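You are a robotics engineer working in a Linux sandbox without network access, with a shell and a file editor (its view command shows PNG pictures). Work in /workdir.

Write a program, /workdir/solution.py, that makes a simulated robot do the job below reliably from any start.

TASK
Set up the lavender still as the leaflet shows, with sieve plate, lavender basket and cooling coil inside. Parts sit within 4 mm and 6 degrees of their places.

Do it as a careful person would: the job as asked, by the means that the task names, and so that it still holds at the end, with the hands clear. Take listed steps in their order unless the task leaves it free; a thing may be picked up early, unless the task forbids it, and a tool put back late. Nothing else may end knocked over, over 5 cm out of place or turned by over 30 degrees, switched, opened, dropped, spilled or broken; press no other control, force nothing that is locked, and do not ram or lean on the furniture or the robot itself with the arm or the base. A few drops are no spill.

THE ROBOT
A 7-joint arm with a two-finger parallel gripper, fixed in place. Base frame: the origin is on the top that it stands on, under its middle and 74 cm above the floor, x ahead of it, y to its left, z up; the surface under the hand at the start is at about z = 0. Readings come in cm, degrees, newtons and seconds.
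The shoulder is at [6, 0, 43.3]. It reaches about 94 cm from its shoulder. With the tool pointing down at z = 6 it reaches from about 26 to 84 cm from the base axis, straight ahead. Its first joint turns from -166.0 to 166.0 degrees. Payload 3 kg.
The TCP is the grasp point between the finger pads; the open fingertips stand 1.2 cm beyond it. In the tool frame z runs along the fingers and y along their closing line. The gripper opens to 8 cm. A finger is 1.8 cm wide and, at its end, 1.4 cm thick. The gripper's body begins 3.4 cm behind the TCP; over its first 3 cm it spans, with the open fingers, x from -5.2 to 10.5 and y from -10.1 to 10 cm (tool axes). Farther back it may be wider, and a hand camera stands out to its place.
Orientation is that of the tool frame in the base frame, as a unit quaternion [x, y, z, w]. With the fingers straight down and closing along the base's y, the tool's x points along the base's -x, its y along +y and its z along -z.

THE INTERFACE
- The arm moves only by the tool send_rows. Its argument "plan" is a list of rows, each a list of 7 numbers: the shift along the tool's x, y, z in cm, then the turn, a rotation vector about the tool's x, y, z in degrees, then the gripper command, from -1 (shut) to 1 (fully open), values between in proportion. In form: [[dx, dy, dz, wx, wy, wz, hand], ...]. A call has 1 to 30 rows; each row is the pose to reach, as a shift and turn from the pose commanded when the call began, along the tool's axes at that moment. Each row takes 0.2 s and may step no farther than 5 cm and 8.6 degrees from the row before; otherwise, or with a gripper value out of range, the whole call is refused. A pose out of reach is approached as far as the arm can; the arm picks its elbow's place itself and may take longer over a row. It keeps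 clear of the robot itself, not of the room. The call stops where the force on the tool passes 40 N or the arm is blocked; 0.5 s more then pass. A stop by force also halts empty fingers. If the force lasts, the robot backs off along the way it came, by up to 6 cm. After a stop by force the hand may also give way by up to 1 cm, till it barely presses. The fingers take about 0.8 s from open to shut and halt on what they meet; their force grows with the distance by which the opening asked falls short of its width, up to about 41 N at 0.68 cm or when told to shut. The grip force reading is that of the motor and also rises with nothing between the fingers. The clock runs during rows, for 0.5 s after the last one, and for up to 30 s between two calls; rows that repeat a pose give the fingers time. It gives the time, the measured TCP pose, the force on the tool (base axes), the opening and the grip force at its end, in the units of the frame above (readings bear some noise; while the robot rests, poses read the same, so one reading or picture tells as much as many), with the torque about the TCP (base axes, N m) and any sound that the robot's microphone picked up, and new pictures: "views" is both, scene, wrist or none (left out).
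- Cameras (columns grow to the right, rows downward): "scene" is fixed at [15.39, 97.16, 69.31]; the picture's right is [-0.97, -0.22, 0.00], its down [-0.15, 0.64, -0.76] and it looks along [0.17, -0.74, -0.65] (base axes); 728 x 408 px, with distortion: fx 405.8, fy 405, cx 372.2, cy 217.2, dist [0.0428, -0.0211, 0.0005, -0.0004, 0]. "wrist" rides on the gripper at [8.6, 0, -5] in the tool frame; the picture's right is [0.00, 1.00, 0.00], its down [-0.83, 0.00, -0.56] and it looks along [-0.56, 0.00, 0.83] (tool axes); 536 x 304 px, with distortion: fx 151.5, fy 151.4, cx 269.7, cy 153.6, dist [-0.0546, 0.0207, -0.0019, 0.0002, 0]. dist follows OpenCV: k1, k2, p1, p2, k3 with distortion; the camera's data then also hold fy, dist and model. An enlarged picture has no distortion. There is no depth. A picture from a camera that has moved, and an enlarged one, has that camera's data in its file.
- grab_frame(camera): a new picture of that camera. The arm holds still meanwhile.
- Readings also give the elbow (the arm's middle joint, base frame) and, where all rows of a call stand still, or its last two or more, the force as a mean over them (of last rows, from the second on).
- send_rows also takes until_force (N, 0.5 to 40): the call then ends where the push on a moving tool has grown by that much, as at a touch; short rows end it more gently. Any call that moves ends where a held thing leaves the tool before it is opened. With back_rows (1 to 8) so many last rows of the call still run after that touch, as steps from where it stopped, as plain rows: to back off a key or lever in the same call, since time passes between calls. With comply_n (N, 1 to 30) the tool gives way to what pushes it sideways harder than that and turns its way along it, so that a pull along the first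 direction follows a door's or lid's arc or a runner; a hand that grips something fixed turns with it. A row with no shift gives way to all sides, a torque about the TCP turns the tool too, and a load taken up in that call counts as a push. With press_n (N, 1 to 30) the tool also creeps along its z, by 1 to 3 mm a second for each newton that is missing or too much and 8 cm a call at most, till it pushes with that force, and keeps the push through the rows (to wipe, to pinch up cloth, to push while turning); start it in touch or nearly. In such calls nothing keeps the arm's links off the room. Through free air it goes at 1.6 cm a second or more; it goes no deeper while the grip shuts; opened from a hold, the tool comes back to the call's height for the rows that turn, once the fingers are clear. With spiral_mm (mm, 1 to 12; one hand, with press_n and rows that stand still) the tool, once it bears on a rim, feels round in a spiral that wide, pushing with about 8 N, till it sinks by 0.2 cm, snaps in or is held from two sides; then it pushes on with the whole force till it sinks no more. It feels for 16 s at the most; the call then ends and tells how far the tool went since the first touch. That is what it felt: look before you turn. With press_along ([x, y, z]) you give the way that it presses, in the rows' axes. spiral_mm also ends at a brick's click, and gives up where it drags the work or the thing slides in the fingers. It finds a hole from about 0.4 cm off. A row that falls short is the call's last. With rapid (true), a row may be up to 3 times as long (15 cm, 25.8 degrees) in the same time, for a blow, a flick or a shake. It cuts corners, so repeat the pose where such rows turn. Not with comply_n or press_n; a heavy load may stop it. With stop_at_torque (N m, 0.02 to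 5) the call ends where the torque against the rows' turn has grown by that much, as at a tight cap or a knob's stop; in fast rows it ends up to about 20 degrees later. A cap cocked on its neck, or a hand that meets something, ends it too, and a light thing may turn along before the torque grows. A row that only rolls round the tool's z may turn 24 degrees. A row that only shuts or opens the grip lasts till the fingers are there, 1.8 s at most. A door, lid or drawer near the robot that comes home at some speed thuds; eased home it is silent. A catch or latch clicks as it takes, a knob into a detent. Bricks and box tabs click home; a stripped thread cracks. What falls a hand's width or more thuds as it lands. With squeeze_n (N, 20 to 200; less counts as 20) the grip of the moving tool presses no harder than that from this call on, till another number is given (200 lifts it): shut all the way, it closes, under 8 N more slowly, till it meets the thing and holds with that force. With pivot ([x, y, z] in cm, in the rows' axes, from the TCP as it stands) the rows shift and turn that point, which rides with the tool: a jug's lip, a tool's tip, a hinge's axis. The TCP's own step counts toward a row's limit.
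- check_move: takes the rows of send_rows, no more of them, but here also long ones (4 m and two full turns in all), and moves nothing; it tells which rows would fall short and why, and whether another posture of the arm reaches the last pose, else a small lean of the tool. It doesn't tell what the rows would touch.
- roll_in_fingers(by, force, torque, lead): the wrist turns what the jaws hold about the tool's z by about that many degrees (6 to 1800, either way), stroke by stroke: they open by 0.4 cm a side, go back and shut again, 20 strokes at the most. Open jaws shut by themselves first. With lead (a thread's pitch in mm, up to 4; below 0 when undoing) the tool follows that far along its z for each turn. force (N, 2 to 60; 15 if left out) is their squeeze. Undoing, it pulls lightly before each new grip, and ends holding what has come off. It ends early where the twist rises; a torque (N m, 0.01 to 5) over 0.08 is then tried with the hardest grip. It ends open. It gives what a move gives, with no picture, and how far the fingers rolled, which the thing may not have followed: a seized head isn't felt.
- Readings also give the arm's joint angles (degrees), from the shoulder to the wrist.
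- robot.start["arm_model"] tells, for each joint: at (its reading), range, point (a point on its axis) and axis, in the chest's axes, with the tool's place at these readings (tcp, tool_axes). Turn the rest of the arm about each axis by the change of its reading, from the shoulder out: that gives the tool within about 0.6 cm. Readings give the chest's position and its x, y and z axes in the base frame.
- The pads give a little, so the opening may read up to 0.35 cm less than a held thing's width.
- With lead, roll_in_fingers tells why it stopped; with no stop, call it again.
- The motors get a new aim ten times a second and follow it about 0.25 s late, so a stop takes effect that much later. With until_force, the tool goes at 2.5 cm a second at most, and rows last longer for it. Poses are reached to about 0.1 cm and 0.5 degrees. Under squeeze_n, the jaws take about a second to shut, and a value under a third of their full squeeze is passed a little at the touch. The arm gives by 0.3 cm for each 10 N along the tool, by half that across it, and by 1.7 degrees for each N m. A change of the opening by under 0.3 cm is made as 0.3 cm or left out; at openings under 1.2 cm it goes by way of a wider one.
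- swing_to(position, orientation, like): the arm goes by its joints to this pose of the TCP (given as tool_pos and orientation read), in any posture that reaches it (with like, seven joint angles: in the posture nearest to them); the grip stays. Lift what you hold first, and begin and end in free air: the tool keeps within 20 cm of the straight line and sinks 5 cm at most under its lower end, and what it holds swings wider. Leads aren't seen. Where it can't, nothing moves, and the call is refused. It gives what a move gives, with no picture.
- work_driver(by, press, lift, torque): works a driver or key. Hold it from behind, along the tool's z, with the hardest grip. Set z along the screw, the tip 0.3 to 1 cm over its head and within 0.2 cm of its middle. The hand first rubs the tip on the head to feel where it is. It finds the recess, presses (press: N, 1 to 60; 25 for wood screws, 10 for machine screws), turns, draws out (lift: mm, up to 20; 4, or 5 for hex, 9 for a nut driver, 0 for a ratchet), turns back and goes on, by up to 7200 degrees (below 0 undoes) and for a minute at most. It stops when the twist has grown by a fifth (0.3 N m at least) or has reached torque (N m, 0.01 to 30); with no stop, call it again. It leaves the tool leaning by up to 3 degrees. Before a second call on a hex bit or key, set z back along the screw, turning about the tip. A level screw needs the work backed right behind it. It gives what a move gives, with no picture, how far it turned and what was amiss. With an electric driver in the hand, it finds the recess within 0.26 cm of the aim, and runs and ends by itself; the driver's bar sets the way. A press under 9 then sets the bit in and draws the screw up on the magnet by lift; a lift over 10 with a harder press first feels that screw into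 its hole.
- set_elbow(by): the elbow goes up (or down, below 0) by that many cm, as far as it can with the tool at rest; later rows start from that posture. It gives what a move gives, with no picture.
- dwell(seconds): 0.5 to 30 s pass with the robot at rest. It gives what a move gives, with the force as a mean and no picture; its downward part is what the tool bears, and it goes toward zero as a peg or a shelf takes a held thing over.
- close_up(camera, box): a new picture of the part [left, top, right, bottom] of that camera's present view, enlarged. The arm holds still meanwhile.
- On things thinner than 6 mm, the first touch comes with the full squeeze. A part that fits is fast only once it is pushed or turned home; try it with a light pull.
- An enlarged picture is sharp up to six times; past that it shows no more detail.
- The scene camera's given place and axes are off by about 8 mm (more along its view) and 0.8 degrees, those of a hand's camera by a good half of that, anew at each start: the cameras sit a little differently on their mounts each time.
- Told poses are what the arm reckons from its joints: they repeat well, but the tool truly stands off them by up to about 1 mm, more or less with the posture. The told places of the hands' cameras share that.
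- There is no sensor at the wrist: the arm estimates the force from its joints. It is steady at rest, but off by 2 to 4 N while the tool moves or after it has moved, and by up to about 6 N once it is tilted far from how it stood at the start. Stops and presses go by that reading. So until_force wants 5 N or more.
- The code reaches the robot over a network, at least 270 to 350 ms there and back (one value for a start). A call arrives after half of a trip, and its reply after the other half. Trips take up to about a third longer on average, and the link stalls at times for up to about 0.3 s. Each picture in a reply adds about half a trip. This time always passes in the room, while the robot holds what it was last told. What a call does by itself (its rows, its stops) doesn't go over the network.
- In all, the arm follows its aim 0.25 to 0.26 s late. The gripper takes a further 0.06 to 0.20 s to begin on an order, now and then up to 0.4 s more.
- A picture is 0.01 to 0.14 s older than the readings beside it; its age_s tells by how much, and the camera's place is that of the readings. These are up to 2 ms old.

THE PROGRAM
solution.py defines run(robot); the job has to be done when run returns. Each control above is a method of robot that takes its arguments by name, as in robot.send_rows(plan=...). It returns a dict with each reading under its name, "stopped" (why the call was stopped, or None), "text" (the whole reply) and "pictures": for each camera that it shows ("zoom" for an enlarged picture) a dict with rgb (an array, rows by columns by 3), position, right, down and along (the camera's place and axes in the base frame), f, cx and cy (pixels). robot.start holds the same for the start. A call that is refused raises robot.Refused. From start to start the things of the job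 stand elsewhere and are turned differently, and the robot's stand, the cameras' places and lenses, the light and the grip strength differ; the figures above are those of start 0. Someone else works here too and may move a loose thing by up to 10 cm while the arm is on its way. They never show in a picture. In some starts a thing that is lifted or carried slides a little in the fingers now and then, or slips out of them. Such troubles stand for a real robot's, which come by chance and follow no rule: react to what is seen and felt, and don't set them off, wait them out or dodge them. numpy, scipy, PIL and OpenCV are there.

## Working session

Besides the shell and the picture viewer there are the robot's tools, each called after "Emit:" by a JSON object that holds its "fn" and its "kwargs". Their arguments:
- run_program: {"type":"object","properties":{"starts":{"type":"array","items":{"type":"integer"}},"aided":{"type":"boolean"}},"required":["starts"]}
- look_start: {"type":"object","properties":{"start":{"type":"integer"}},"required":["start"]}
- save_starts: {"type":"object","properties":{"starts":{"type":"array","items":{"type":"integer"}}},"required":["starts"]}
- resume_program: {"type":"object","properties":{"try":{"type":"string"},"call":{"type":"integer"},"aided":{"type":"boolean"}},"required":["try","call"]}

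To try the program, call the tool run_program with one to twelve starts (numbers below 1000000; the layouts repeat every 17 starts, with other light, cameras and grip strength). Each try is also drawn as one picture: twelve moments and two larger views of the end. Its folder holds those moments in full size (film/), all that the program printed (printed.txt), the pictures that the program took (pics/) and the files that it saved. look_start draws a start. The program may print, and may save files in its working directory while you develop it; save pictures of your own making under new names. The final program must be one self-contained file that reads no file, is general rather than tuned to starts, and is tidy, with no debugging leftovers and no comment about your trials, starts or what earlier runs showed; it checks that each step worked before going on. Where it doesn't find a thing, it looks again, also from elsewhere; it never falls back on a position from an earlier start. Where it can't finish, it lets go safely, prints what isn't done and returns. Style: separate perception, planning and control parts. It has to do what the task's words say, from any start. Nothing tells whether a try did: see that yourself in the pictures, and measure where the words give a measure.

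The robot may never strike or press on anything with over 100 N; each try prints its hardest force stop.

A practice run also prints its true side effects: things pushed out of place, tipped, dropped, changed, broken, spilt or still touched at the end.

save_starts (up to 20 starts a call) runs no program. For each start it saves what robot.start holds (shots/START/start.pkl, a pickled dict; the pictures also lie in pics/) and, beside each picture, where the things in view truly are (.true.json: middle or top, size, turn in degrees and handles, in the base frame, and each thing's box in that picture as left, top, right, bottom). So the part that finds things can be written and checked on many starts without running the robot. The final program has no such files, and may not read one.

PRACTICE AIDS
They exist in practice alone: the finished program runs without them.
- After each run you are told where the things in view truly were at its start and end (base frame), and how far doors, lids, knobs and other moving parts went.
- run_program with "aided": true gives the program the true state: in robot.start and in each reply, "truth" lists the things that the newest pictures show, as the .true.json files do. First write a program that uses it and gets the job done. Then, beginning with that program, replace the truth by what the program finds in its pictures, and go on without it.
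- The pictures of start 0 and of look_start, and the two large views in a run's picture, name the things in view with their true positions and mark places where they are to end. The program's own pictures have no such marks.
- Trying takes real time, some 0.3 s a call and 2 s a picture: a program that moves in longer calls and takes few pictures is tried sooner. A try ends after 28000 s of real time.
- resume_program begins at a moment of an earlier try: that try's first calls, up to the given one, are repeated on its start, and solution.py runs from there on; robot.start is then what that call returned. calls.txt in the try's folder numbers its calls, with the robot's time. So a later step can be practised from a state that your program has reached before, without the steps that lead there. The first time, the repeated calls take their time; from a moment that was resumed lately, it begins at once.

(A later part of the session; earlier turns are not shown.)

```bash
cd /workdir; cat build.sh; cat dev/head.py
```

```text
#!/bin/bash
# build.sh [extra dev file]  -> solution.py
cd /workdir; { cat dev/head.py; for f in src/*.py $1; do cat $f; echo; echo; done; } | python3 -c "
import sys,re; s=sys.stdin.read(); s=re.sub(r'\n{4,}','\n\n\n',s).rstrip('\n')+'\n'; open('solution.py','w').write(s)"
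python3 -m py_compile solution.py && wc -l solution.py
"""Sets up the lavender still as its leaflet shows.

The hand camera surveys the table, and every thing is found by fitting its known shape to the edges and colours in the
pictures. Then, part by part: plan a grasp that suits both the place where the part lies and its seat; look again and
take it; measure how it sits in the fingers and where its seat is; lower it till it bears; let go and see that it sits.
A part that has been moved or has slipped is looked for and taken anew. One that cannot be gripped fitly is first put
down elsewhere or pushed clear. At the end the whole still is looked over.

Sections: helpers and models, perception, planning, control.
"""

import contextlib
import functools
import heapq
import itertools
import math
from collections import namedtuple

import cv2
import numpy as np
from scipy.optimize import linear_sum_assignment
from scipy.sparse.csgraph import dijkstra
from scipy.spatial import ConvexHull, cKDTree
from scipy.spatial.transform import Rotation
```

```bash
cd /workdir; cat src/k_job.py
```

```text
# ======================================================================
# Control: the job
# ======================================================================

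class Assembler:
    """Takes the parts one by one to their seats."""

    SQUEEZE = 45.0
    MOST_STEPS, MOST_TRIES = 24, 5  # the steps for one part, and the tries at setting it down with one grip

    def __init__(self, robot):
        self.scout = Scout(robot)
        self.arm, self.eyes, self.scene = self.scout.arm, self.scout.eyes, self.scout.scene
        self.grasp = self.intended = None  # how the part sits in the fingers, and how it was meant to
        self.aim = None  # the tool pose that the hand is making for
        self.origin = None  # the visit at which the held part was taken, and the tool's pose then
        self.tries, self.parked = 0, []
        self.way_out = []  # tool poses that lead back to free air

    def assemble(self):
        self.scout.survey()
        for _ in range(2 * len(PARTS)):
            if not self.scene.unseated():
                self.scout.inspect()
            if not self.scene.unseated():
                return
            part = self.scene.unseated()[0]
            try:
                self.install(part)
            except Trouble:
                self.let_go(part)
                raise

    def install(self, part):
        """Seat a part; after a mishap, find it and try anew, unless an earlier part needs seeing to first."""
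        lost, fallen, missed = part.pose is None, False, []
        self.scout.failed.clear()
        for _ in range(self.MOST_STEPS):
            try:
                self.back_out()
                if lost and not self.scout.find(part):
                    break
                if fallen:
                    self.scout.inspect()
                lost = fallen = False
                if part not in self.scene.unseated()[:1]:
                    return
                self.step(part)
            except Trouble as trouble:
                print(f"{part.name}: {trouble}")
                lost = lost or isinstance(trouble, Lost)
                if isinstance(trouble, Slipped):
                    self.note_fall(part)
                    fallen = True
                elif self.aim is not None:
                    if isinstance(trouble, Blocked) or any(close(self.aim, aim, 1, 12) for aim in missed):
                        self.scout.failed.append(self.aim)
                    missed.append(self.aim)
                self.aim = None
        raise Trouble(f"the {part.name} " + ("is not to be seen" if part.pose is None else "could not be seated"))

    def step(self, part):
        """Do what comes next for a part: set it down, take it, or make room for the hand."""
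        if self.grasp is not None:
            self.place(part)
        elif plan := self.approach(part):
            self.pick(part, plan)
        else:
            self.nudge(part)

    def note_fall(self, part):
        """Expect a part that has left the fingers right below them."""
        part.pose, self.grasp = self.arm.tool @ inverse(self.grasp.tool), None
        seat = part.kind.spun(self.scene.seat_of(part), part.pose)
        drop = corners_of(part)[:, 2].min() - ground_under(part.middle, self.scene.things())
        part.pose = seat if math.dist(part.pose[:2, 3], seat[:2, 3]) < 2.5 else moved(part.pose, -UP * drop)

    def back_out(self):
        while self.way_out:
            if not close(self.arm.tool, self.way_out[0], 0.15, 1.0):
                self.arm.slide(self.way_out[0], touch=20.0)
            self.way_out.pop(0)

    def creep(self, target):
        """Slide to a tool pose, and stop at a touch."""
        if not close(self.arm.tool, target, 0.06, 0.5):
            reachable = close(self.arm.tool, target, 1.0, 3.0) or self.arm.can_slide(target)
            if not (reachable and self.arm.slide(target, touch=9.0)):
                raise Blocked("the hand's way is blocked")

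    # ---- picking ----

    def plan(self, part):
        """A plan that takes the part to its seat, or else to a place where it can be gripped better; or None."""
        planner, kind, depth = self.scout.planner(part), part.kind, self.scene.depth_of(part)
        goals = [Goal(self.scene.seat_of(part), kind.depth)]
        direct = planner.transfer(kind, part.pose, depth, goals)
        if direct is None and self.parked.count(part) > 1 and self.scout.failed:
            self.scout.failed.clear()
            return self.plan(part)
        if direct and (part in self.parked or not planner.regrasp_pays(kind, direct, goals)):
            return direct
        return planner.transfer(kind, part.pose, depth, self.parking(planner, part)) or direct

    def parking(self, planner, part):
        holes = [hole for hole in self.scene.holes_for(part.kind) if gap(hole, part.pose)[0] > 2]
        return planner.parking(part.kind, holes, part.pose, self.parked.count(part))

    def approach(self, part):
        """Bring the hand over the part, planning anew as long as things there are found to have moved."""
        for _ in range(4):
            plan, near = self.plan(part), self.scene.loose_near(part, 25.0)
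            if plan is None:
                return None
            before = {thing: thing.pose for thing in [part, *near]}
            self.aim = plan.pick.pose @ plan.grasp.tool
            self.arm.open(min(self.arm.asked, plan.pick.opening))
            self.scout.travel(plan.pick.joints)
            self.arm.open(plan.pick.opening)
            wide = self.eyes.tile()
            self.scene.refresh([wide], near)
            if self.scene.refit([self.eyes.on(corners_of(part), 2.0)], part) < PLAUSIBLE:
                if not self.scene.follow([wide], part):
                    raise Lost("it is not where it was")
            elif all(thing.kind.alike(thing.pose, pose, 0.7, 6) for thing, pose in before.items()):
                return plan
        raise Trouble("things keep moving")

    def nudge(self, part):
        """Make sure that a part which cannot be taken lies as it seems to; if so, push it to a roomier place."""
        arm, seemed = self.arm, part.pose
        if not self.scout.verify(part, seemed):
            raise Lost("it is not where it was")
        if part.seated or not part.kind.alike(seemed, part.pose, 0.7, 6):
            return
        push = self.scout.planner(part).nudge(part.kind, part.pose)
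        if push is None:
            self.scout.failed.clear()
            raise Trouble("there is no way to get at it")
        self.aim, seen = push.tool, part.pose
        self.scout.travel(push.joints)
        self.scene.refresh([self.eyes.tile()], [part, *self.scene.loose_near(part, 25.0)])
        if not part.kind.alike(seen, part.pose, 0.7, 6):
            raise Trouble("it has moved")
        arm.open(push.opening)
        self.way_out = [moved(push.tool, push.above)]
        self.creep(push.tool)
        arm.slide(moved(push.tool, push.way), 2.0, 9.0)
        part.pose = between(part.pose, push.outcome, gap(arm.tool, push.tool)[0] / np.linalg.norm(push.way))
        self.way_out = [moved(arm.tool, offset - unit(push.way)) for offset in (0, push.above)]
        raise Lost("it had to be pushed to where the hand has room")

    def pick(self, part, plan):
        grasp, visit, route = plan.grasp, plan.pick, plan.pick.route

        def spot(offset):
            return moved(part.kind.spun(part.pose, visit.pose) @ grasp.tool, offset)

        self.way_out = [spot(route.empty)]
        self.creep(spot(route.mouth))
        seen, views = part.pose, [self.eyes.on(corners_of(part))]
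        if self.scene.search(views, part).share_in_view(part.kind, seen) > 0.5:
            if self.scene.refit(views, part) < FAINT or not part.kind.alike(seen, part.pose, 0.7, 6):
                raise Trouble("it is not under the hand")
        self.way_out = [spot(route.mouth), spot(route.empty)]
        self.creep(spot(route.mouth))
        self.creep(spot(0))
        self.intended = grasp
        self.draw_out(grasp, visit, spot(0))

    def draw_out(self, grasp, visit, tool):
        """Grip the part between the fingers, and take it from this tool pose to free air."""
        if not self.arm.grip(grasp.width, self.SQUEEZE):
            self.arm.open(visit.opening)
            raise Lost("the fingers did not get hold of it")
        self.grasp, self.origin, self.tries = grasp, (visit, tool), 0
        self.way_out = [moved(tool, visit.route.mouth), moved(tool, visit.route.loaded)]
        self.back_out()

    # ---- placing ----

    def observe(self, part, supports=(), expected=0.4):
        """Measure how the part sits in the fingers, and where the things are that it is to stand on.

        Tells whether the first of those things is seen."""
        scene, tool = self.scene, self.arm.tool
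        part.pose = tool @ inverse(self.grasp.tool)
        mouths = [corners[corners[:, 2] > corners[:, 2].max() - 3] for corners in map(corners_of, supports)
                  if np.ptp(corners[:, :2], axis=0).max() < 20]
        if supports:
            mouths.append(apply(scene.seat_of(part), part.kind.body.corners))
        views = [self.eyes.on(np.concatenate([corners_of(part), *mouths]))]
        find = scene.search(views, part).in_hand(part.kind, part.pose, expected)
        if find.score < min(expected, PLAUSIBLE):
            find = unless_beaten(find, scene.hunt([self.eyes.tile()], part).swung(part.kind, part.pose), 1.4)
        part.pose = find.pose
        self.grasp = self.grasp._replace(tool=inverse(part.pose) @ tool)
        return all([scene.touch_up(views, thing) for thing in supports][:1])

    def place(self, part):
        """Set the held part in its seat; where the grasp is not fit for that, put it down to take it anew."""
        self.tries += 1
        if self.tries > self.MOST_TRIES:
            self.put_back(part)
            raise Lost("it would not go in with that grip")
        regripped = abs(self.arm.opening - self.grasp.width) > 0.45
        if regripped:
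            self.grasp = self.grasp._replace(width=self.arm.opening + 0.1)
        self.observe(part, expected=1.0 if regripped else 0.4)
        goals = [Goal(self.scene.seat_of(part), part.kind.depth)]
        visit = self.scout.planner(part).placing(part.kind, goals, self.grasp_for_planning())
        if visit is None:
            self.park(part)
            if lean_of(part.pose) > 8:
                raise Lost("it had to be put down tilted, and may have settled otherwise")
            return
        self.insert(part, visit, self.scene.supports(part))
        self.leave(part, visit)
        if not self.scene.sits([self.eyes.on(corners_of(part), 2.0)], part):
            raise Lost("it is not clearly seen in its seat")

    def park(self, part):
        planner = self.scout.planner(part)
        visit = planner.placing(part.kind, self.parking(planner, part), self.grasp_for_planning())
        if visit is None:
            self.put_back(part)
            raise Lost("there was no place to put it but where it came from")
        self.insert(part, visit, [])
        self.leave(part, visit)
        self.parked.append(part)

    def put_back(self, part):
        """Set the part down where it was taken; that grip is not to be tried again."""
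        arm, (visit, tool), self.tries = self.arm, self.origin, 0
        if not close(arm.tool, moved(tool, visit.route.loaded), 3, 10):
            self.scout.travel(visit.joints, part, load_of(part.kind, self.grasp))
        for offset in (visit.route.loaded, visit.route.mouth, -UP):
            if not arm.slide(moved(tool, offset), touch=8.0):
                break
        part.pose = arm.tool @ inverse(self.grasp.tool)
        self.scout.failed.append(tool)
        self.leave(part, visit)

    def grasp_for_planning(self):
        """The grasp as it was meant, unless it has come out otherwise by more than the plans allow for."""
        same = self.grasp.width == self.intended.width and close(self.grasp.tool, self.intended.tool, 0.35, 4)
        return self.intended if same else self.grasp

    def insert(self, part, visit, supports):
        """Carry the part to its goal, line it up at the mouth and lower it."""
        arm, scene, route = self.arm, self.scene, visit.route

        def spot(offset):
            goal = scene.seat_of(part) if supports else visit.pose
            return moved(part.kind.spun(goal, visit.pose) @ self.grasp.tool, offset)

        self.aim = visit.pose @ self.grasp_for_planning().tool
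        self.scout.travel(visit.joints, part, load_of(part.kind, self.grasp))
        planned = spot(0)
        if not self.observe(part, supports) or self.scout.failed:
            scene.refresh([self.eyes.tile()], scene.loose_near(part, 25.0) if self.scout.failed else [scene.stand])
        if not close(planned, spot(0), 0.8, 6):
            raise Trouble("it has moved in the fingers, or its seat has")
        self.way_out = [spot(route.loaded)]
        self.creep(spot(route.loaded))
        self.creep(spot(route.mouth))
        self.way_out = [spot(route.mouth), spot(route.loaded)]
        for height in [visit.depth + 0.7] + [1.2] * (visit.depth > 3):
            for _ in range(3):
                self.creep(spot(UP * height))
                self.observe(part, supports, 0.0)
                if close(arm.tool, spot(UP * height), 0.12, 1.5):
                    break
        self.lower(part, spot, visit.depth)

    def lower(self, part, spot, depth):
        """Lower the part till it bears on something; if that is the rim of its seat, feel for the way in."""

        def shortfall():
            self.observe(part, expected=0.0)
            return self.arm.tool[2, 3] - spot(0)[2, 3]

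        if self.arm.slide(spot(-UP * (1.2 if depth else 2.5)), 0.8, 8.0):
            raise Blocked("nothing is felt under it")
        short, leeway = shortfall(), min(depth / 2, 0.7) or 0.7
        if short > leeway and depth:
            self.arm.feel_in(14.0)
            short = shortfall()
        if short > leeway or depth and short < -0.6:
            raise Trouble(f"it stopped {abs(short):.1f} cm from its place")

    def leave(self, part, visit):
        """Let go and draw back. A part that comes along with the fingers is taken down and gripped anew."""
        arm, route, grasp, down = self.arm, visit.route, self.grasp, self.arm.tool
        self.grasp, self.way_out = None, [moved(down, route.mouth), moved(down, route.empty)]
        arm.release(visit.opening, grasp.width)
        arm.slide(self.way_out[0], touch=20.0)
        along = arm.tool @ inverse(grasp.tool)
        search = self.scene.search([self.eyes.on(apply(along, part.kind.body.corners), 3.0)], part)
        stayed, came = (search.fitted(part.kind, pose, SLID, arm.tool).score for pose in (part.pose, along))
        if came > max(PLAUSIBLE, 2 * stayed):
            arm.slide(down, touch=8.0)
            self.draw_out(grasp, visit, down)
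            raise Trouble("it came along with the fingers")
        self.back_out()

    # ---- ending ----

    def let_go(self, part):
        """Put down what is held, and take the hand away."""
        with contextlib.suppress(Trouble):
            self.back_out()
            if self.grasp is not None:
                self.scout.failed.clear()
                self.park(part)
        with contextlib.suppress(Trouble):
            if self.arm.held_width is not None:
                self.way_out.insert(0, self.arm.tool)
                self.arm.slide(moved(self.arm.tool, -UP * self.arm.tool[2, 3]), touch=8.0)
                self.arm.open(min(self.arm.opening + 1.2, FULL_OPENING))
            self.back_out()
            self.arm.slide(moved(self.arm.tool, UP * 6.0))


def run(robot):
    assembler = Assembler(robot)
    try:
        assembler.assemble()
    except (Trouble, robot.Refused) as trouble:
        print(f"Stopped: {trouble}.")
    undone = [part.name for part in assembler.scene.unseated()]
    print(f"Not in place: {', '.join(undone)}." if undone else "The still is set up.")
```

```bash
cd /workdir; cat src/i_arm.py src/j_scout.py; diff dev/src_ctx16/h_plan.py src/h_plan.py
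```

```text
# ======================================================================
# Control: the arm and the gripper
# ======================================================================

class Trouble(Exception):
    """A step did not go as planned."""


class Blocked(Trouble):
    """The hand cannot get where it was to go."""


class Lost(Trouble):
    """The part is not where it was thought to be."""


class Slipped(Lost):
    """The held part has left the fingers."""


class Arm:
    """Moves the robot and keeps its latest readings."""

    ROW_TIME, MOST_ROWS = 0.2, 30
    SHUT = 0.12  # at a smaller opening there is nothing between the fingers
    HOP = np.array([45, 40, 45, 45, 60, 45, 100])

    def __init__(self, robot):
        self.robot, self.kinematics = robot, Kinematics(robot.start)
        self.asked, self.held_width = FULL_OPENING, None
        self.read(robot.start)

    def read(self, reply):
        self.tool = frame(reply["tool_pos"], Rotation.from_quat(reply["orientation"]).as_matrix())
        self.joints, self.opening = np.array(reply["joint angles"], float), float(reply["gripper_width"])
        if self.held_width is not None and (self.opening < self.held_width - min(0.6 * self.held_width, 1.2)
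                                            or "left the tool" in str(reply["stopped"])):
            self.catch()
        return reply["stopped"]

    def catch(self):
        """After a slip, shut the fingers to learn whether they still hold some of the part."""
        self.held_width = None
        self.read(self.robot.send_rows(plan=self.rows_to(self.tool, 8), views="none"))
        if self.opening < self.SHUT:
            raise Slipped("it has left the fingers")
        self.held_width = self.opening
        raise Trouble("it has slid in the fingers")

    def rows_to(self, target, count):
        """Rows that lead straight from the measured pose to the target."""
        steps = [between(np.eye(4), inverse(self.tool) @ target, (k + 1) / count) for k in range(count)]
        return [[*map(float, T[:3, 3]), *map(float, vector_of(T[:3, :3])), self.asked / 4 - 1] for T in steps]

    def slide(self, target, speed=2.5, touch=12.0):
        """Move in a straight line, in cm a second, till the push grows by `touch`. Tells whether the way was free."""
        while True:
            distance, angle = gap(self.tool, target)
            count = max(1, math.ceil(max(distance / speed, angle / (5 * speed)) / self.ROW_TIME))
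            guard = {} if touch is None else {"until_force": touch}
            rows = self.rows_to(target, count)[:self.MOST_ROWS]
            if self.read(self.robot.send_rows(plan=rows, views="none", **guard)):
                return False
            left, askew = gap(self.tool, target)
            if count <= self.MOST_ROWS:
                return left < 0.6 and askew < 2.5
            if left + askew / 5 > distance + angle / 5 - speed:
                return False

    def can_slide(self, target):
        """Ask the robot whether it would get there in a straight line."""
        return "every row is in reach" in self.robot.check_move(plan=self.rows_to(target, 1))["text"]

    def feel_in(self, force):
        """Bear down on a rim and feel round for the way in."""
        self.read(self.robot.send_rows(plan=self.rows_to(self.tool, 5), press_n=force, spiral_mm=4,
                                       press_along=(-self.tool[2, :3]).tolist(), views="none"))

    def swing(self, joints, halvings=2):
        """Go straight in the joints, in hops that the robot takes as they are."""
        hops = math.ceil(np.max(np.abs(joints - self.joints) / self.HOP) - 1e-6)
        for posture in np.linspace(self.joints, joints, max(hops, 1) + 1)[1:]:
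            self.hop(posture, halvings)

    def hop(self, joints, halvings):
        tool = self.kinematics.tool(joints)
        try:
            reply = self.robot.swing_to(position=tool[:3, 3].tolist(), like=joints.tolist(),
                                        orientation=Rotation.from_matrix(tool[:3, :3]).as_quat().tolist())
        except self.robot.Refused as refusal:
            if not halvings:
                raise Blocked(f"a swing was refused: {refusal}") from None
            self.hop((self.joints + joints) / 2, halvings - 1)
            self.hop(joints, halvings - 1)
            return
        stopped = self.read(reply)
        if stopped:
            raise Blocked(f"a swing was stopped: {stopped}")

    def fingers(self, opening, **options):
        self.asked = float(opening)
        self.read(self.robot.send_rows(plan=self.rows_to(self.tool, 1), views="none", **options))

    def open(self, opening):
        self.held_width = None
        if abs(opening - self.asked) > 0.05:
            self.fingers(opening)

    def release(self, opening, width):
        """Let go of something of this width. Fingers that halt short may press on a rim from within: ease them."""
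        self.open(opening)
        if abs(self.opening - opening) > 0.15:
            self.fingers(max(min(opening, self.opening - 0.32), width + 0.25))

    def grip(self, width, squeeze):
        """Shut the fingers; tells whether they hold something of about this width."""
        self.fingers(0.0, squeeze_n=squeeze)
        if abs(self.opening - width) < 0.45:
            self.held_width = self.opening
        return self.held_width is not None


class Eyes:
    """Takes enlarged pictures with the hand camera."""

    SHARPNESS = 22.0  # pixels to a centimetre

    def __init__(self, robot, arm, optics):
        self.robot, self.arm, self.optics = robot, arm, optics
        picture = robot.start["pictures"]["wrist"]
        self.lens = inverse(arm.tool) @ View(picture, optics, arm.tool, arm.opening).told
        self.matrix = np.array([[picture["f"], 0, picture["cx"]], [0, picture["fy"], picture["cy"]], [0, 0, 1.0]])
        self.distortion, self.size = np.array(picture["dist"], float), np.array(picture["rgb"].shape[1::-1])

    def tile(self, middle=(0.5, 0.5), zoom=1.0):
        """The piece of the picture round `middle`, which is given in shares of its width and height."""
        corner = np.clip(np.subtract(middle, 0.5 / zoom), 0, 1 - 1 / zoom)
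        box = (np.array([corner, corner + 1 / zoom]) * self.size).round().astype(int).ravel().tolist()
        picture = self.robot.close_up(camera="wrist", box=box)["pictures"]["zoom"]
        return View(picture, self.optics, self.arm.tool, self.arm.opening)

    def on(self, points, margin=1.0):
        """A view that takes in the points with a margin."""
        seen = apply(inverse(self.arm.tool @ self.lens @ self.optics.mount), points)
        seen[:, 2] = np.maximum(seen[:, 2], np.maximum(np.abs(seen[:, 0]) / 2, np.abs(seen[:, 1]) / 1.2))
        pixels = cv2.projectPoints(seen, np.zeros(3), np.zeros(3), self.matrix, self.distortion)[0][:, 0]
        scale = self.matrix[0, 0] / np.linalg.norm(seen.mean(axis=0))
        low, high = pixels.min(axis=0) - margin * scale, pixels.max(axis=0) + margin * scale
        low, high = np.clip([low, high], 0, self.size)
        nearest = self.matrix[0, 0] / np.linalg.norm(seen, axis=1).min()
        zoom = min(self.SHARPNESS / max(scale, nearest / 1.25), *(self.size / np.maximum(high - low, 1)))
        return self.tile((low + high) / 2 / self.size, np.clip(zoom, 1, 6))
# ======================================================================
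# Control: getting about, and finding things
# ======================================================================

def corners_of(*things):
    return np.concatenate([apply(thing.pose, thing.kind.body.corners) for thing in things])


class Scout:
    """Takes the hand through free air, and keeps the scene up to date."""

    SURVEY_HEIGHT, SURVEY_RADIUS = 42.0, 45.0
    SWEEP = ((-18, (0.25, 0.55)), (18, (0.35,)))  # the hand's tilt and the tiles' heights, stop by stop

    def __init__(self, robot):
        self.arm, self.scene = Arm(robot), Scene(Optics())
        self.eyes = Eyes(robot, self.arm, self.scene.optics)
        self.failed = []  # tool poses that turned out to be blocked

    def planner(self, *without):
        return Planner(self.arm.kinematics, self.scene.things(*without), self.scene.table, self.arm.joints, self.failed)

    def travel(self, joints, part=None, load=None):
        """Swing to a posture, with the part that is held and its points."""
        space = Space(self.arm.kinematics, self.scene.things(part))
        path = Router(space, self.arm.joints, joints, self.arm.opening, load).path()
        if path is None:
            raise Blocked("there is no free way for the arm")
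        for posture in path:
            self.arm.swing(posture)

    def sweep(self, offset=0.0):
        """Views of the whole table from above."""
        arm, views = self.arm, []
        if arm.tool[2, 3] < self.SURVEY_HEIGHT and self.scene.stand.pose is None:
            arm.slide(moved(arm.tool, UP * (self.SURVEY_HEIGHT - arm.tool[2, 3])), 10, None)
        bearings = np.arange(-105, 96, 20)[::-1 if arm.tool[1, 3] > 0 else 1] + offset
        for bearing, (tilt, heights) in zip(bearings, itertools.cycle(self.SWEEP)):
            spot = arm.kinematics.shoulder * (1, 1, 0) + level(bearing) * self.SURVEY_RADIUS + UP * self.SURVEY_HEIGHT
            with contextlib.suppress(Blocked):
                self.travel(arm.kinematics.best(tool_down(spot, bearing, tilt), arm.kinematics.strain))
                arm.open(FULL_OPENING)
                views += [self.eyes.tile((0.5, height), 2) for height in heights]
        return views

    def survey(self):
        """Find everything, sweeping the table anew if need be; then learn how the camera sits."""
        views = []
        for offset in (0, 10, -10):
            views += self.sweep(offset)
            self.scene.optics.balance(views)
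            self.scene.survey(views)
            if not self.scene.missing() and self.scene.has(LEAFLET):
                break
        if self.scene.stand.pose is None:
            raise Trouble("the stand is not to be seen")
        self.calibrate(views)
        for thing in self.scene.things(self.scene.stand):
            if thing.kind is not WALL:
                self.scene.refit(views, thing)

    def calibrate(self, views):
        """Fit the camera's mount to these views and to closer ones of the stand; start afresh if that is moved."""
        scene, stand = self.scene, self.scene.stand
        for _ in range(3):
            before, views = stand.pose, views + self.views_round([stand], (30, 20, 30, 20))
            scene.refresh(views[-1:], [stand])
            if STAND.alike(before, stand.pose, 2.0, 8):
                break
            views = []
        if views:
            scene.optics.calibrate(views, stand, scene.search(views, stand).screens)

    def views_round(self, things, distances, margin=1.0):
        """Views of some things from as many sides as there are distances, as far as the hand can get there."""
        views, middle = [], np.mean([thing.middle for thing in things], axis=0)
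        for k, distance in enumerate(distances):
            yaw = heading(middle) + (k + 0.5) * 360 / len(distances) - 180
            planner = self.planner()
            lookouts = (planner.lookout(middle, distance + back, yaw + np.arange(-spread, spread + 1, 15))
                        for back, spread in ((0, 30), (0, 60), (8, 60), (18, 60)))
            joints = next((joints for joints in lookouts if joints is not None), None)
            if joints is not None:
                with contextlib.suppress(Blocked):
                    self.travel(joints)
                    self.arm.open(FULL_OPENING)
                    views.append(self.eyes.on(corners_of(*things), margin))
        return views

    def find(self, part):
        """Look for a part where it should be, then round that place, then all over the table; tells if it is found."""
        scene = self.scene
        if part.pose is not None:
            if self.verify(part, part.pose):
                return True
            views = self.views_round([part], (38, 38, 38), 18.0)
            scene.refresh(views, scene.loose_near(part, 25.0))
            if self.confirm(part, scene.guesses(views, part, part.middle, 25.0)):
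                return True
        for offset in (10, -10):
            part.pose = None
            if self.confirm(part, scene.guesses(self.sweep(offset), part, np.zeros(3), 88.0)):
                return True
        return False

    def confirm(self, part, guesses):
        """Look at the likeliest guesses in turn, till the part is seen at one of them."""
        return any(self.verify(part, guess.pose) for guess in guesses[:4] if guess.score > 0.1)

    def verify(self, part, pose):
        """Look closely at a place; tells whether the part is seen there."""
        before, part.pose = part.pose, pose
        if self.scene.examine(self.views_round([part], (23, 23, 23), 5.0), part):
            return True
        part.pose = before
        return False

    def inspect(self):
        """Look the still over from the top down, and go after any part that has left its seat."""
        scene, seated = self.scene, [part for part in self.scene.parts if part.seated]
        views = self.views_round(seated, (34, 34, 34), 2.0) if seated else []
        for part in reversed(seated):
            in_view = scene.search(views, part).share_in_view(part.kind, part.pose) > 0.6
            if in_view and not scene.bears(part) and not scene.sits(views, part):
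                self.find(part)
402c402
<     TIGHTEST_GOAL, CEILING = 1.0, 62.0
---
>     TIGHTEST_GOAL, CEILING, STOP_COST = 1.0, 62.0, 12.0
413c413
<         if self.free(self.joints, self.goal):
---
>         if self.load is None and self.free(self.joints, self.goal):
415,432c415,455
<         free = functools.lru_cache(None)(lambda first, last: self.free(np.array(first), np.array(last)))
<         ends = [self.escapes(self.joints), self.escapes(self.goal)]
<         for (_, first), (_, last) in sorted(itertools.product(*ends), key=lambda pair: pair[0][0] + pair[1][0]):
<             stops = [tuple(posture) for posture in (self.joints, first, last, self.goal)]
<             if free(*stops[:2]) and free(*stops[2:]) and free(*stops[1:3]):
<                 return self.shortened([self.joints, first, last, self.goal])
<         return self.detour()
< 
<     def escapes(self, joints):
<         """The posture itself and others above it, with their costs."""
<         tool, found = self.kinematics.tool(joints), [(0.0, joints)]
<         outward = level(heading(tool[:3, 3] - self.kinematics.shoulder))
<         for rise, out in itertools.product((0, 5, 10, 16, 23, 32, 42), (0, -9, 9, -20, 18, -34)):
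<             if (rise or out) and tool[2, 3] + rise < self.CEILING:
<                 other = self.kinematics.nearest(moved(tool, rise * UP + out * outward), joints, 40)
<                 if other is not None and self.kinematics.margin(other) > JOINT_MARGIN:
<                     found.append((rise + abs(out) / 2 + np.abs(other - joints).max() / 20, other))
<         return found
---
>         return self.cheapest(np.array([self.joints, self.goal, *self.waypoints()])) or self.detour()
> 
>     def heights(self, tools):
>         """How high the lowest point of the load is at these tool poses; without a load, the height of the TCP."""
>         points = np.zeros((1, 3)) if self.load is None else self.load
>         return (tools[..., 2, :3] @ points.T).min(axis=-1) + tools[..., 2, 3]
> 
>     def waypoints(self):
>         """Free postures above and beside the straight way, no lower than the lower of its ends."""
>         floor = self.heights(self.ends).min()
>         for joints in np.linspace(self.joints, self.goal, 2 if self.load is None else 5):
>             tool = self.kinematics.tool(joints)
>             outward = level(heading(tool[:3, 3] - self.kinematics.shoulder))
>             for rise, out in itertools.product((0, 3, 6, 10, 16, 23, 32, 42), (0, -9, 9, -20, 18, -34)):
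>                 there = moved(tool, (floor + rise - self.heights(tool)) * UP + out * outward)
>                 if there[2, 3] < self.CEILING and (other := self.kinematics.nearest(there, joints, 40)) is not None:
>                     if self.kinematics.margin(other) > JOINT_MARGIN and self.free(other, other):
>                         yield other
> 
>     def costs(self, stops):
>         """For the swing between each two postures: its length, weighted by how far the load would fall."""
>         tools = self.kinematics.tool(stops)
>         places, heights = tools[:, :3, 3], self.heights(tools)
>         lengths = np.linalg.norm(places[:, None] - places, axis=2) + np.abs(stops[:, None] - stops) @ self.SWEEP / 5
>         on_the_way = np.linspace(heights[:, None], heights, 7)
>         falls = 0.0 if self.load is None else np.clip(on_the_way - 3, 0, 12).mean(axis=0) / 2
>         return lengths * (1 + falls) + self.STOP_COST
> 
>     def cheapest(self, stops):
>         """The cheapest chain of free swings that leads from the first of these postures to the second, or None."""
>         costs = self.costs(stops)
>         queue, reached, to_go = [(0.0, 0.0, [0])], set(), dijkstra(costs, indices=1)
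>         while queue:
>             _, spent, chain = heapq.heappop(queue)
>             if chain[-1] not in reached and (len(chain) == 1 or self.free(*stops[chain[-2:]])):
>                 if chain[-1] == 1:
>                     return list(stops[chain[1:]])
>                 reached.add(chain[-1])
>                 for k, cost in enumerate(spent + costs[chain[-1]]):
>                     heapq.heappush(queue, (cost + to_go[k], cost, chain + [k]))
>         return None
```

```bash
cd /workdir
cat dev/p8.py; cat dev/p7.py; cat dev/p10.py
```

```text
"""p8.py layout.. : long swings between lookouts over the finished still, routed offline"""
from p1 import *
K=Kinematics(START)
for s in map(int,sys.argv[1:]):
    rng=np.random.default_rng(s)
    sc=world(s); q=np.array(START['joint angles'],float); out=[]; T0=time.time(); n=0
    spots=[p.middle for p in sc.parts]
    for part in sc.parts[:-1]: part.pose=sc.seat_of(part); part.seated=True
    space=Space(K,sc.things())
    for k in range(60):
        m=spots[rng.integers(len(spots))]+np.append(rng.normal(size=2)*8,0)
        P=Planner(K,sc.things(),sc.table,q)
        g=P.lookout(m,23,heading(m)+rng.choice([-120,0,120])+np.arange(-30,31,15))
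        if g is None: continue
        t0=time.time(); p=Router(space,q,g,8,None).path(); n+=1
        if p is None: out.append('NONE(%.0fs)'%(time.time()-t0)); continue
        z=K.tool(np.array(p))[:,2,3].max()
        if z>50 or time.time()-t0>3: out.append('%d z%.0f %.0fs'%(len(p),z,time.time()-t0))
        q=g
    print(s,n,'%.0fs'%(time.time()-T0),' | '.join(out),flush=True)
"""p7.py layout.. : the search sweeps over the finished still, routed offline"""
from p1 import *
K=Kinematics(START)
for s in map(int,sys.argv[1:]):
    sc=world(s); q=np.array(START['joint angles'],float); out=[]; T0=time.time(); top=0
    for part in sc.parts[:-1]: part.pose=sc.seat_of(part); part.seated=True
    space=Space(K,sc.things())
    for offset in (10,-10):
        bearings=np.arange(-105,96,20)[::-1 if K.tool(q)[1,3]>0 else 1]+offset
        for b,(tilt,h) in zip(bearings,itertools.cycle(Scout.SWEEP)):
            spot=K.shoulder*(1,1,0)+level(b)*45+UP*42
            g=K.best(tool_down(spot,b,tilt),K.strain); t0=time.time()
            p=Router(space,q,g,8,None).path()
            if p is None: out.append('%d:NONE(%.0fs r%.1f a%.1f)'%(b,time.time()-t0,space.room(K.tool(g),8,None),space.arm_room(g))); continue
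            z=K.tool(np.array(p))[:,2,3].max(); top=max(top,z)
            if len(p)>1: out.append('%d:%d z%.0f %.0fs'%(b,len(p),z,time.time()-t0))
            q=g
    print(s,'%.0fs'%(time.time()-T0),'top %.0f'%top,' '.join(out),flush=True)
"""p10.py : how high the recorded carries go: share of the first 45 cm with the load's bottom over 7 cm"""
from p1 import *
K=Kinematics(START); D={}; T0=time.time(); worst=0
for s in range(17):
    for r in pickle.load(open('carries/%d.pkl'%s,'rb')):
        sc=scene_of(r['things']); space=Space(K,sc.things()); t0=time.time()
        p=Router(space,r['start'],r['goal'],r['width'],r['load']).path(); worst=max(worst,time.time()-t0)
        if p is None: print('NONE',s,r['name']); continue
        Q=np.concatenate([np.linspace(a,b,40) for a,b in zip([r['start'],*p],p)]); T=K.tool(Q)
        d=np.append(0,np.linalg.norm(np.diff(T[:,:3,3],axis=0),axis=1)); c=np.cumsum(d)
        z=np.array([apply(t,r['load'])[:,2].min() for t in T]); w=d*(c<45)
        hops=sum(math.ceil(np.max(np.abs(b-a)/Arm.HOP)) for a,b in zip([r['start'],*p],p))
        D.setdefault(r['name'],[]).append((np.sum(w*(z>7))/45,np.sum(w*z)/w.sum(),np.sum(d*(z>7)),c[-1],len(p),hops))
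print('%-16s high45 meanz highcm length legs hops'%'')
for n,v in D.items(): print('%-16s'%n,' '.join('%6.2f'%x for x in np.mean(v,axis=0)))
print('%-16s'%'all',' '.join('%6.2f'%x for x in np.mean(sum(D.values(),[]),axis=0)),'%.0fs worst %.1f'%(time.time()-T0,worst))
```

```bash
cd /workdir/dev; export OMP_NUM_THREADS=1; (timeout 500 python3 p8.py 0 2 4 6 8 10 12 14 16 > /tmp/p8a.txt 2>&1 &) ; timeout 500 python3 p8.py 1 3 5 7 9 11 13 15 > /tmp/p8b.txt 2>&1; sleep 20; cat /tmp/p8a.txt /tmp/p8b.txt
```

```text
0 56 5s 
2 53 8s 
4 55 11s 2 z51 1s | 2 z50 0s | 2 z50 0s | 2 z50 0s
6 52 4s 
8 54 8s 
10 53 8s 
12 51 7s 
14 57 5s 
16 54 9s 
1 51 5s 
3 53 5s 
5 54 7s 
7 55 7s 
9 51 23s NONE(15s)
11 52 6s 
13 56 23s NONE(17s)
15 56 4s 
```

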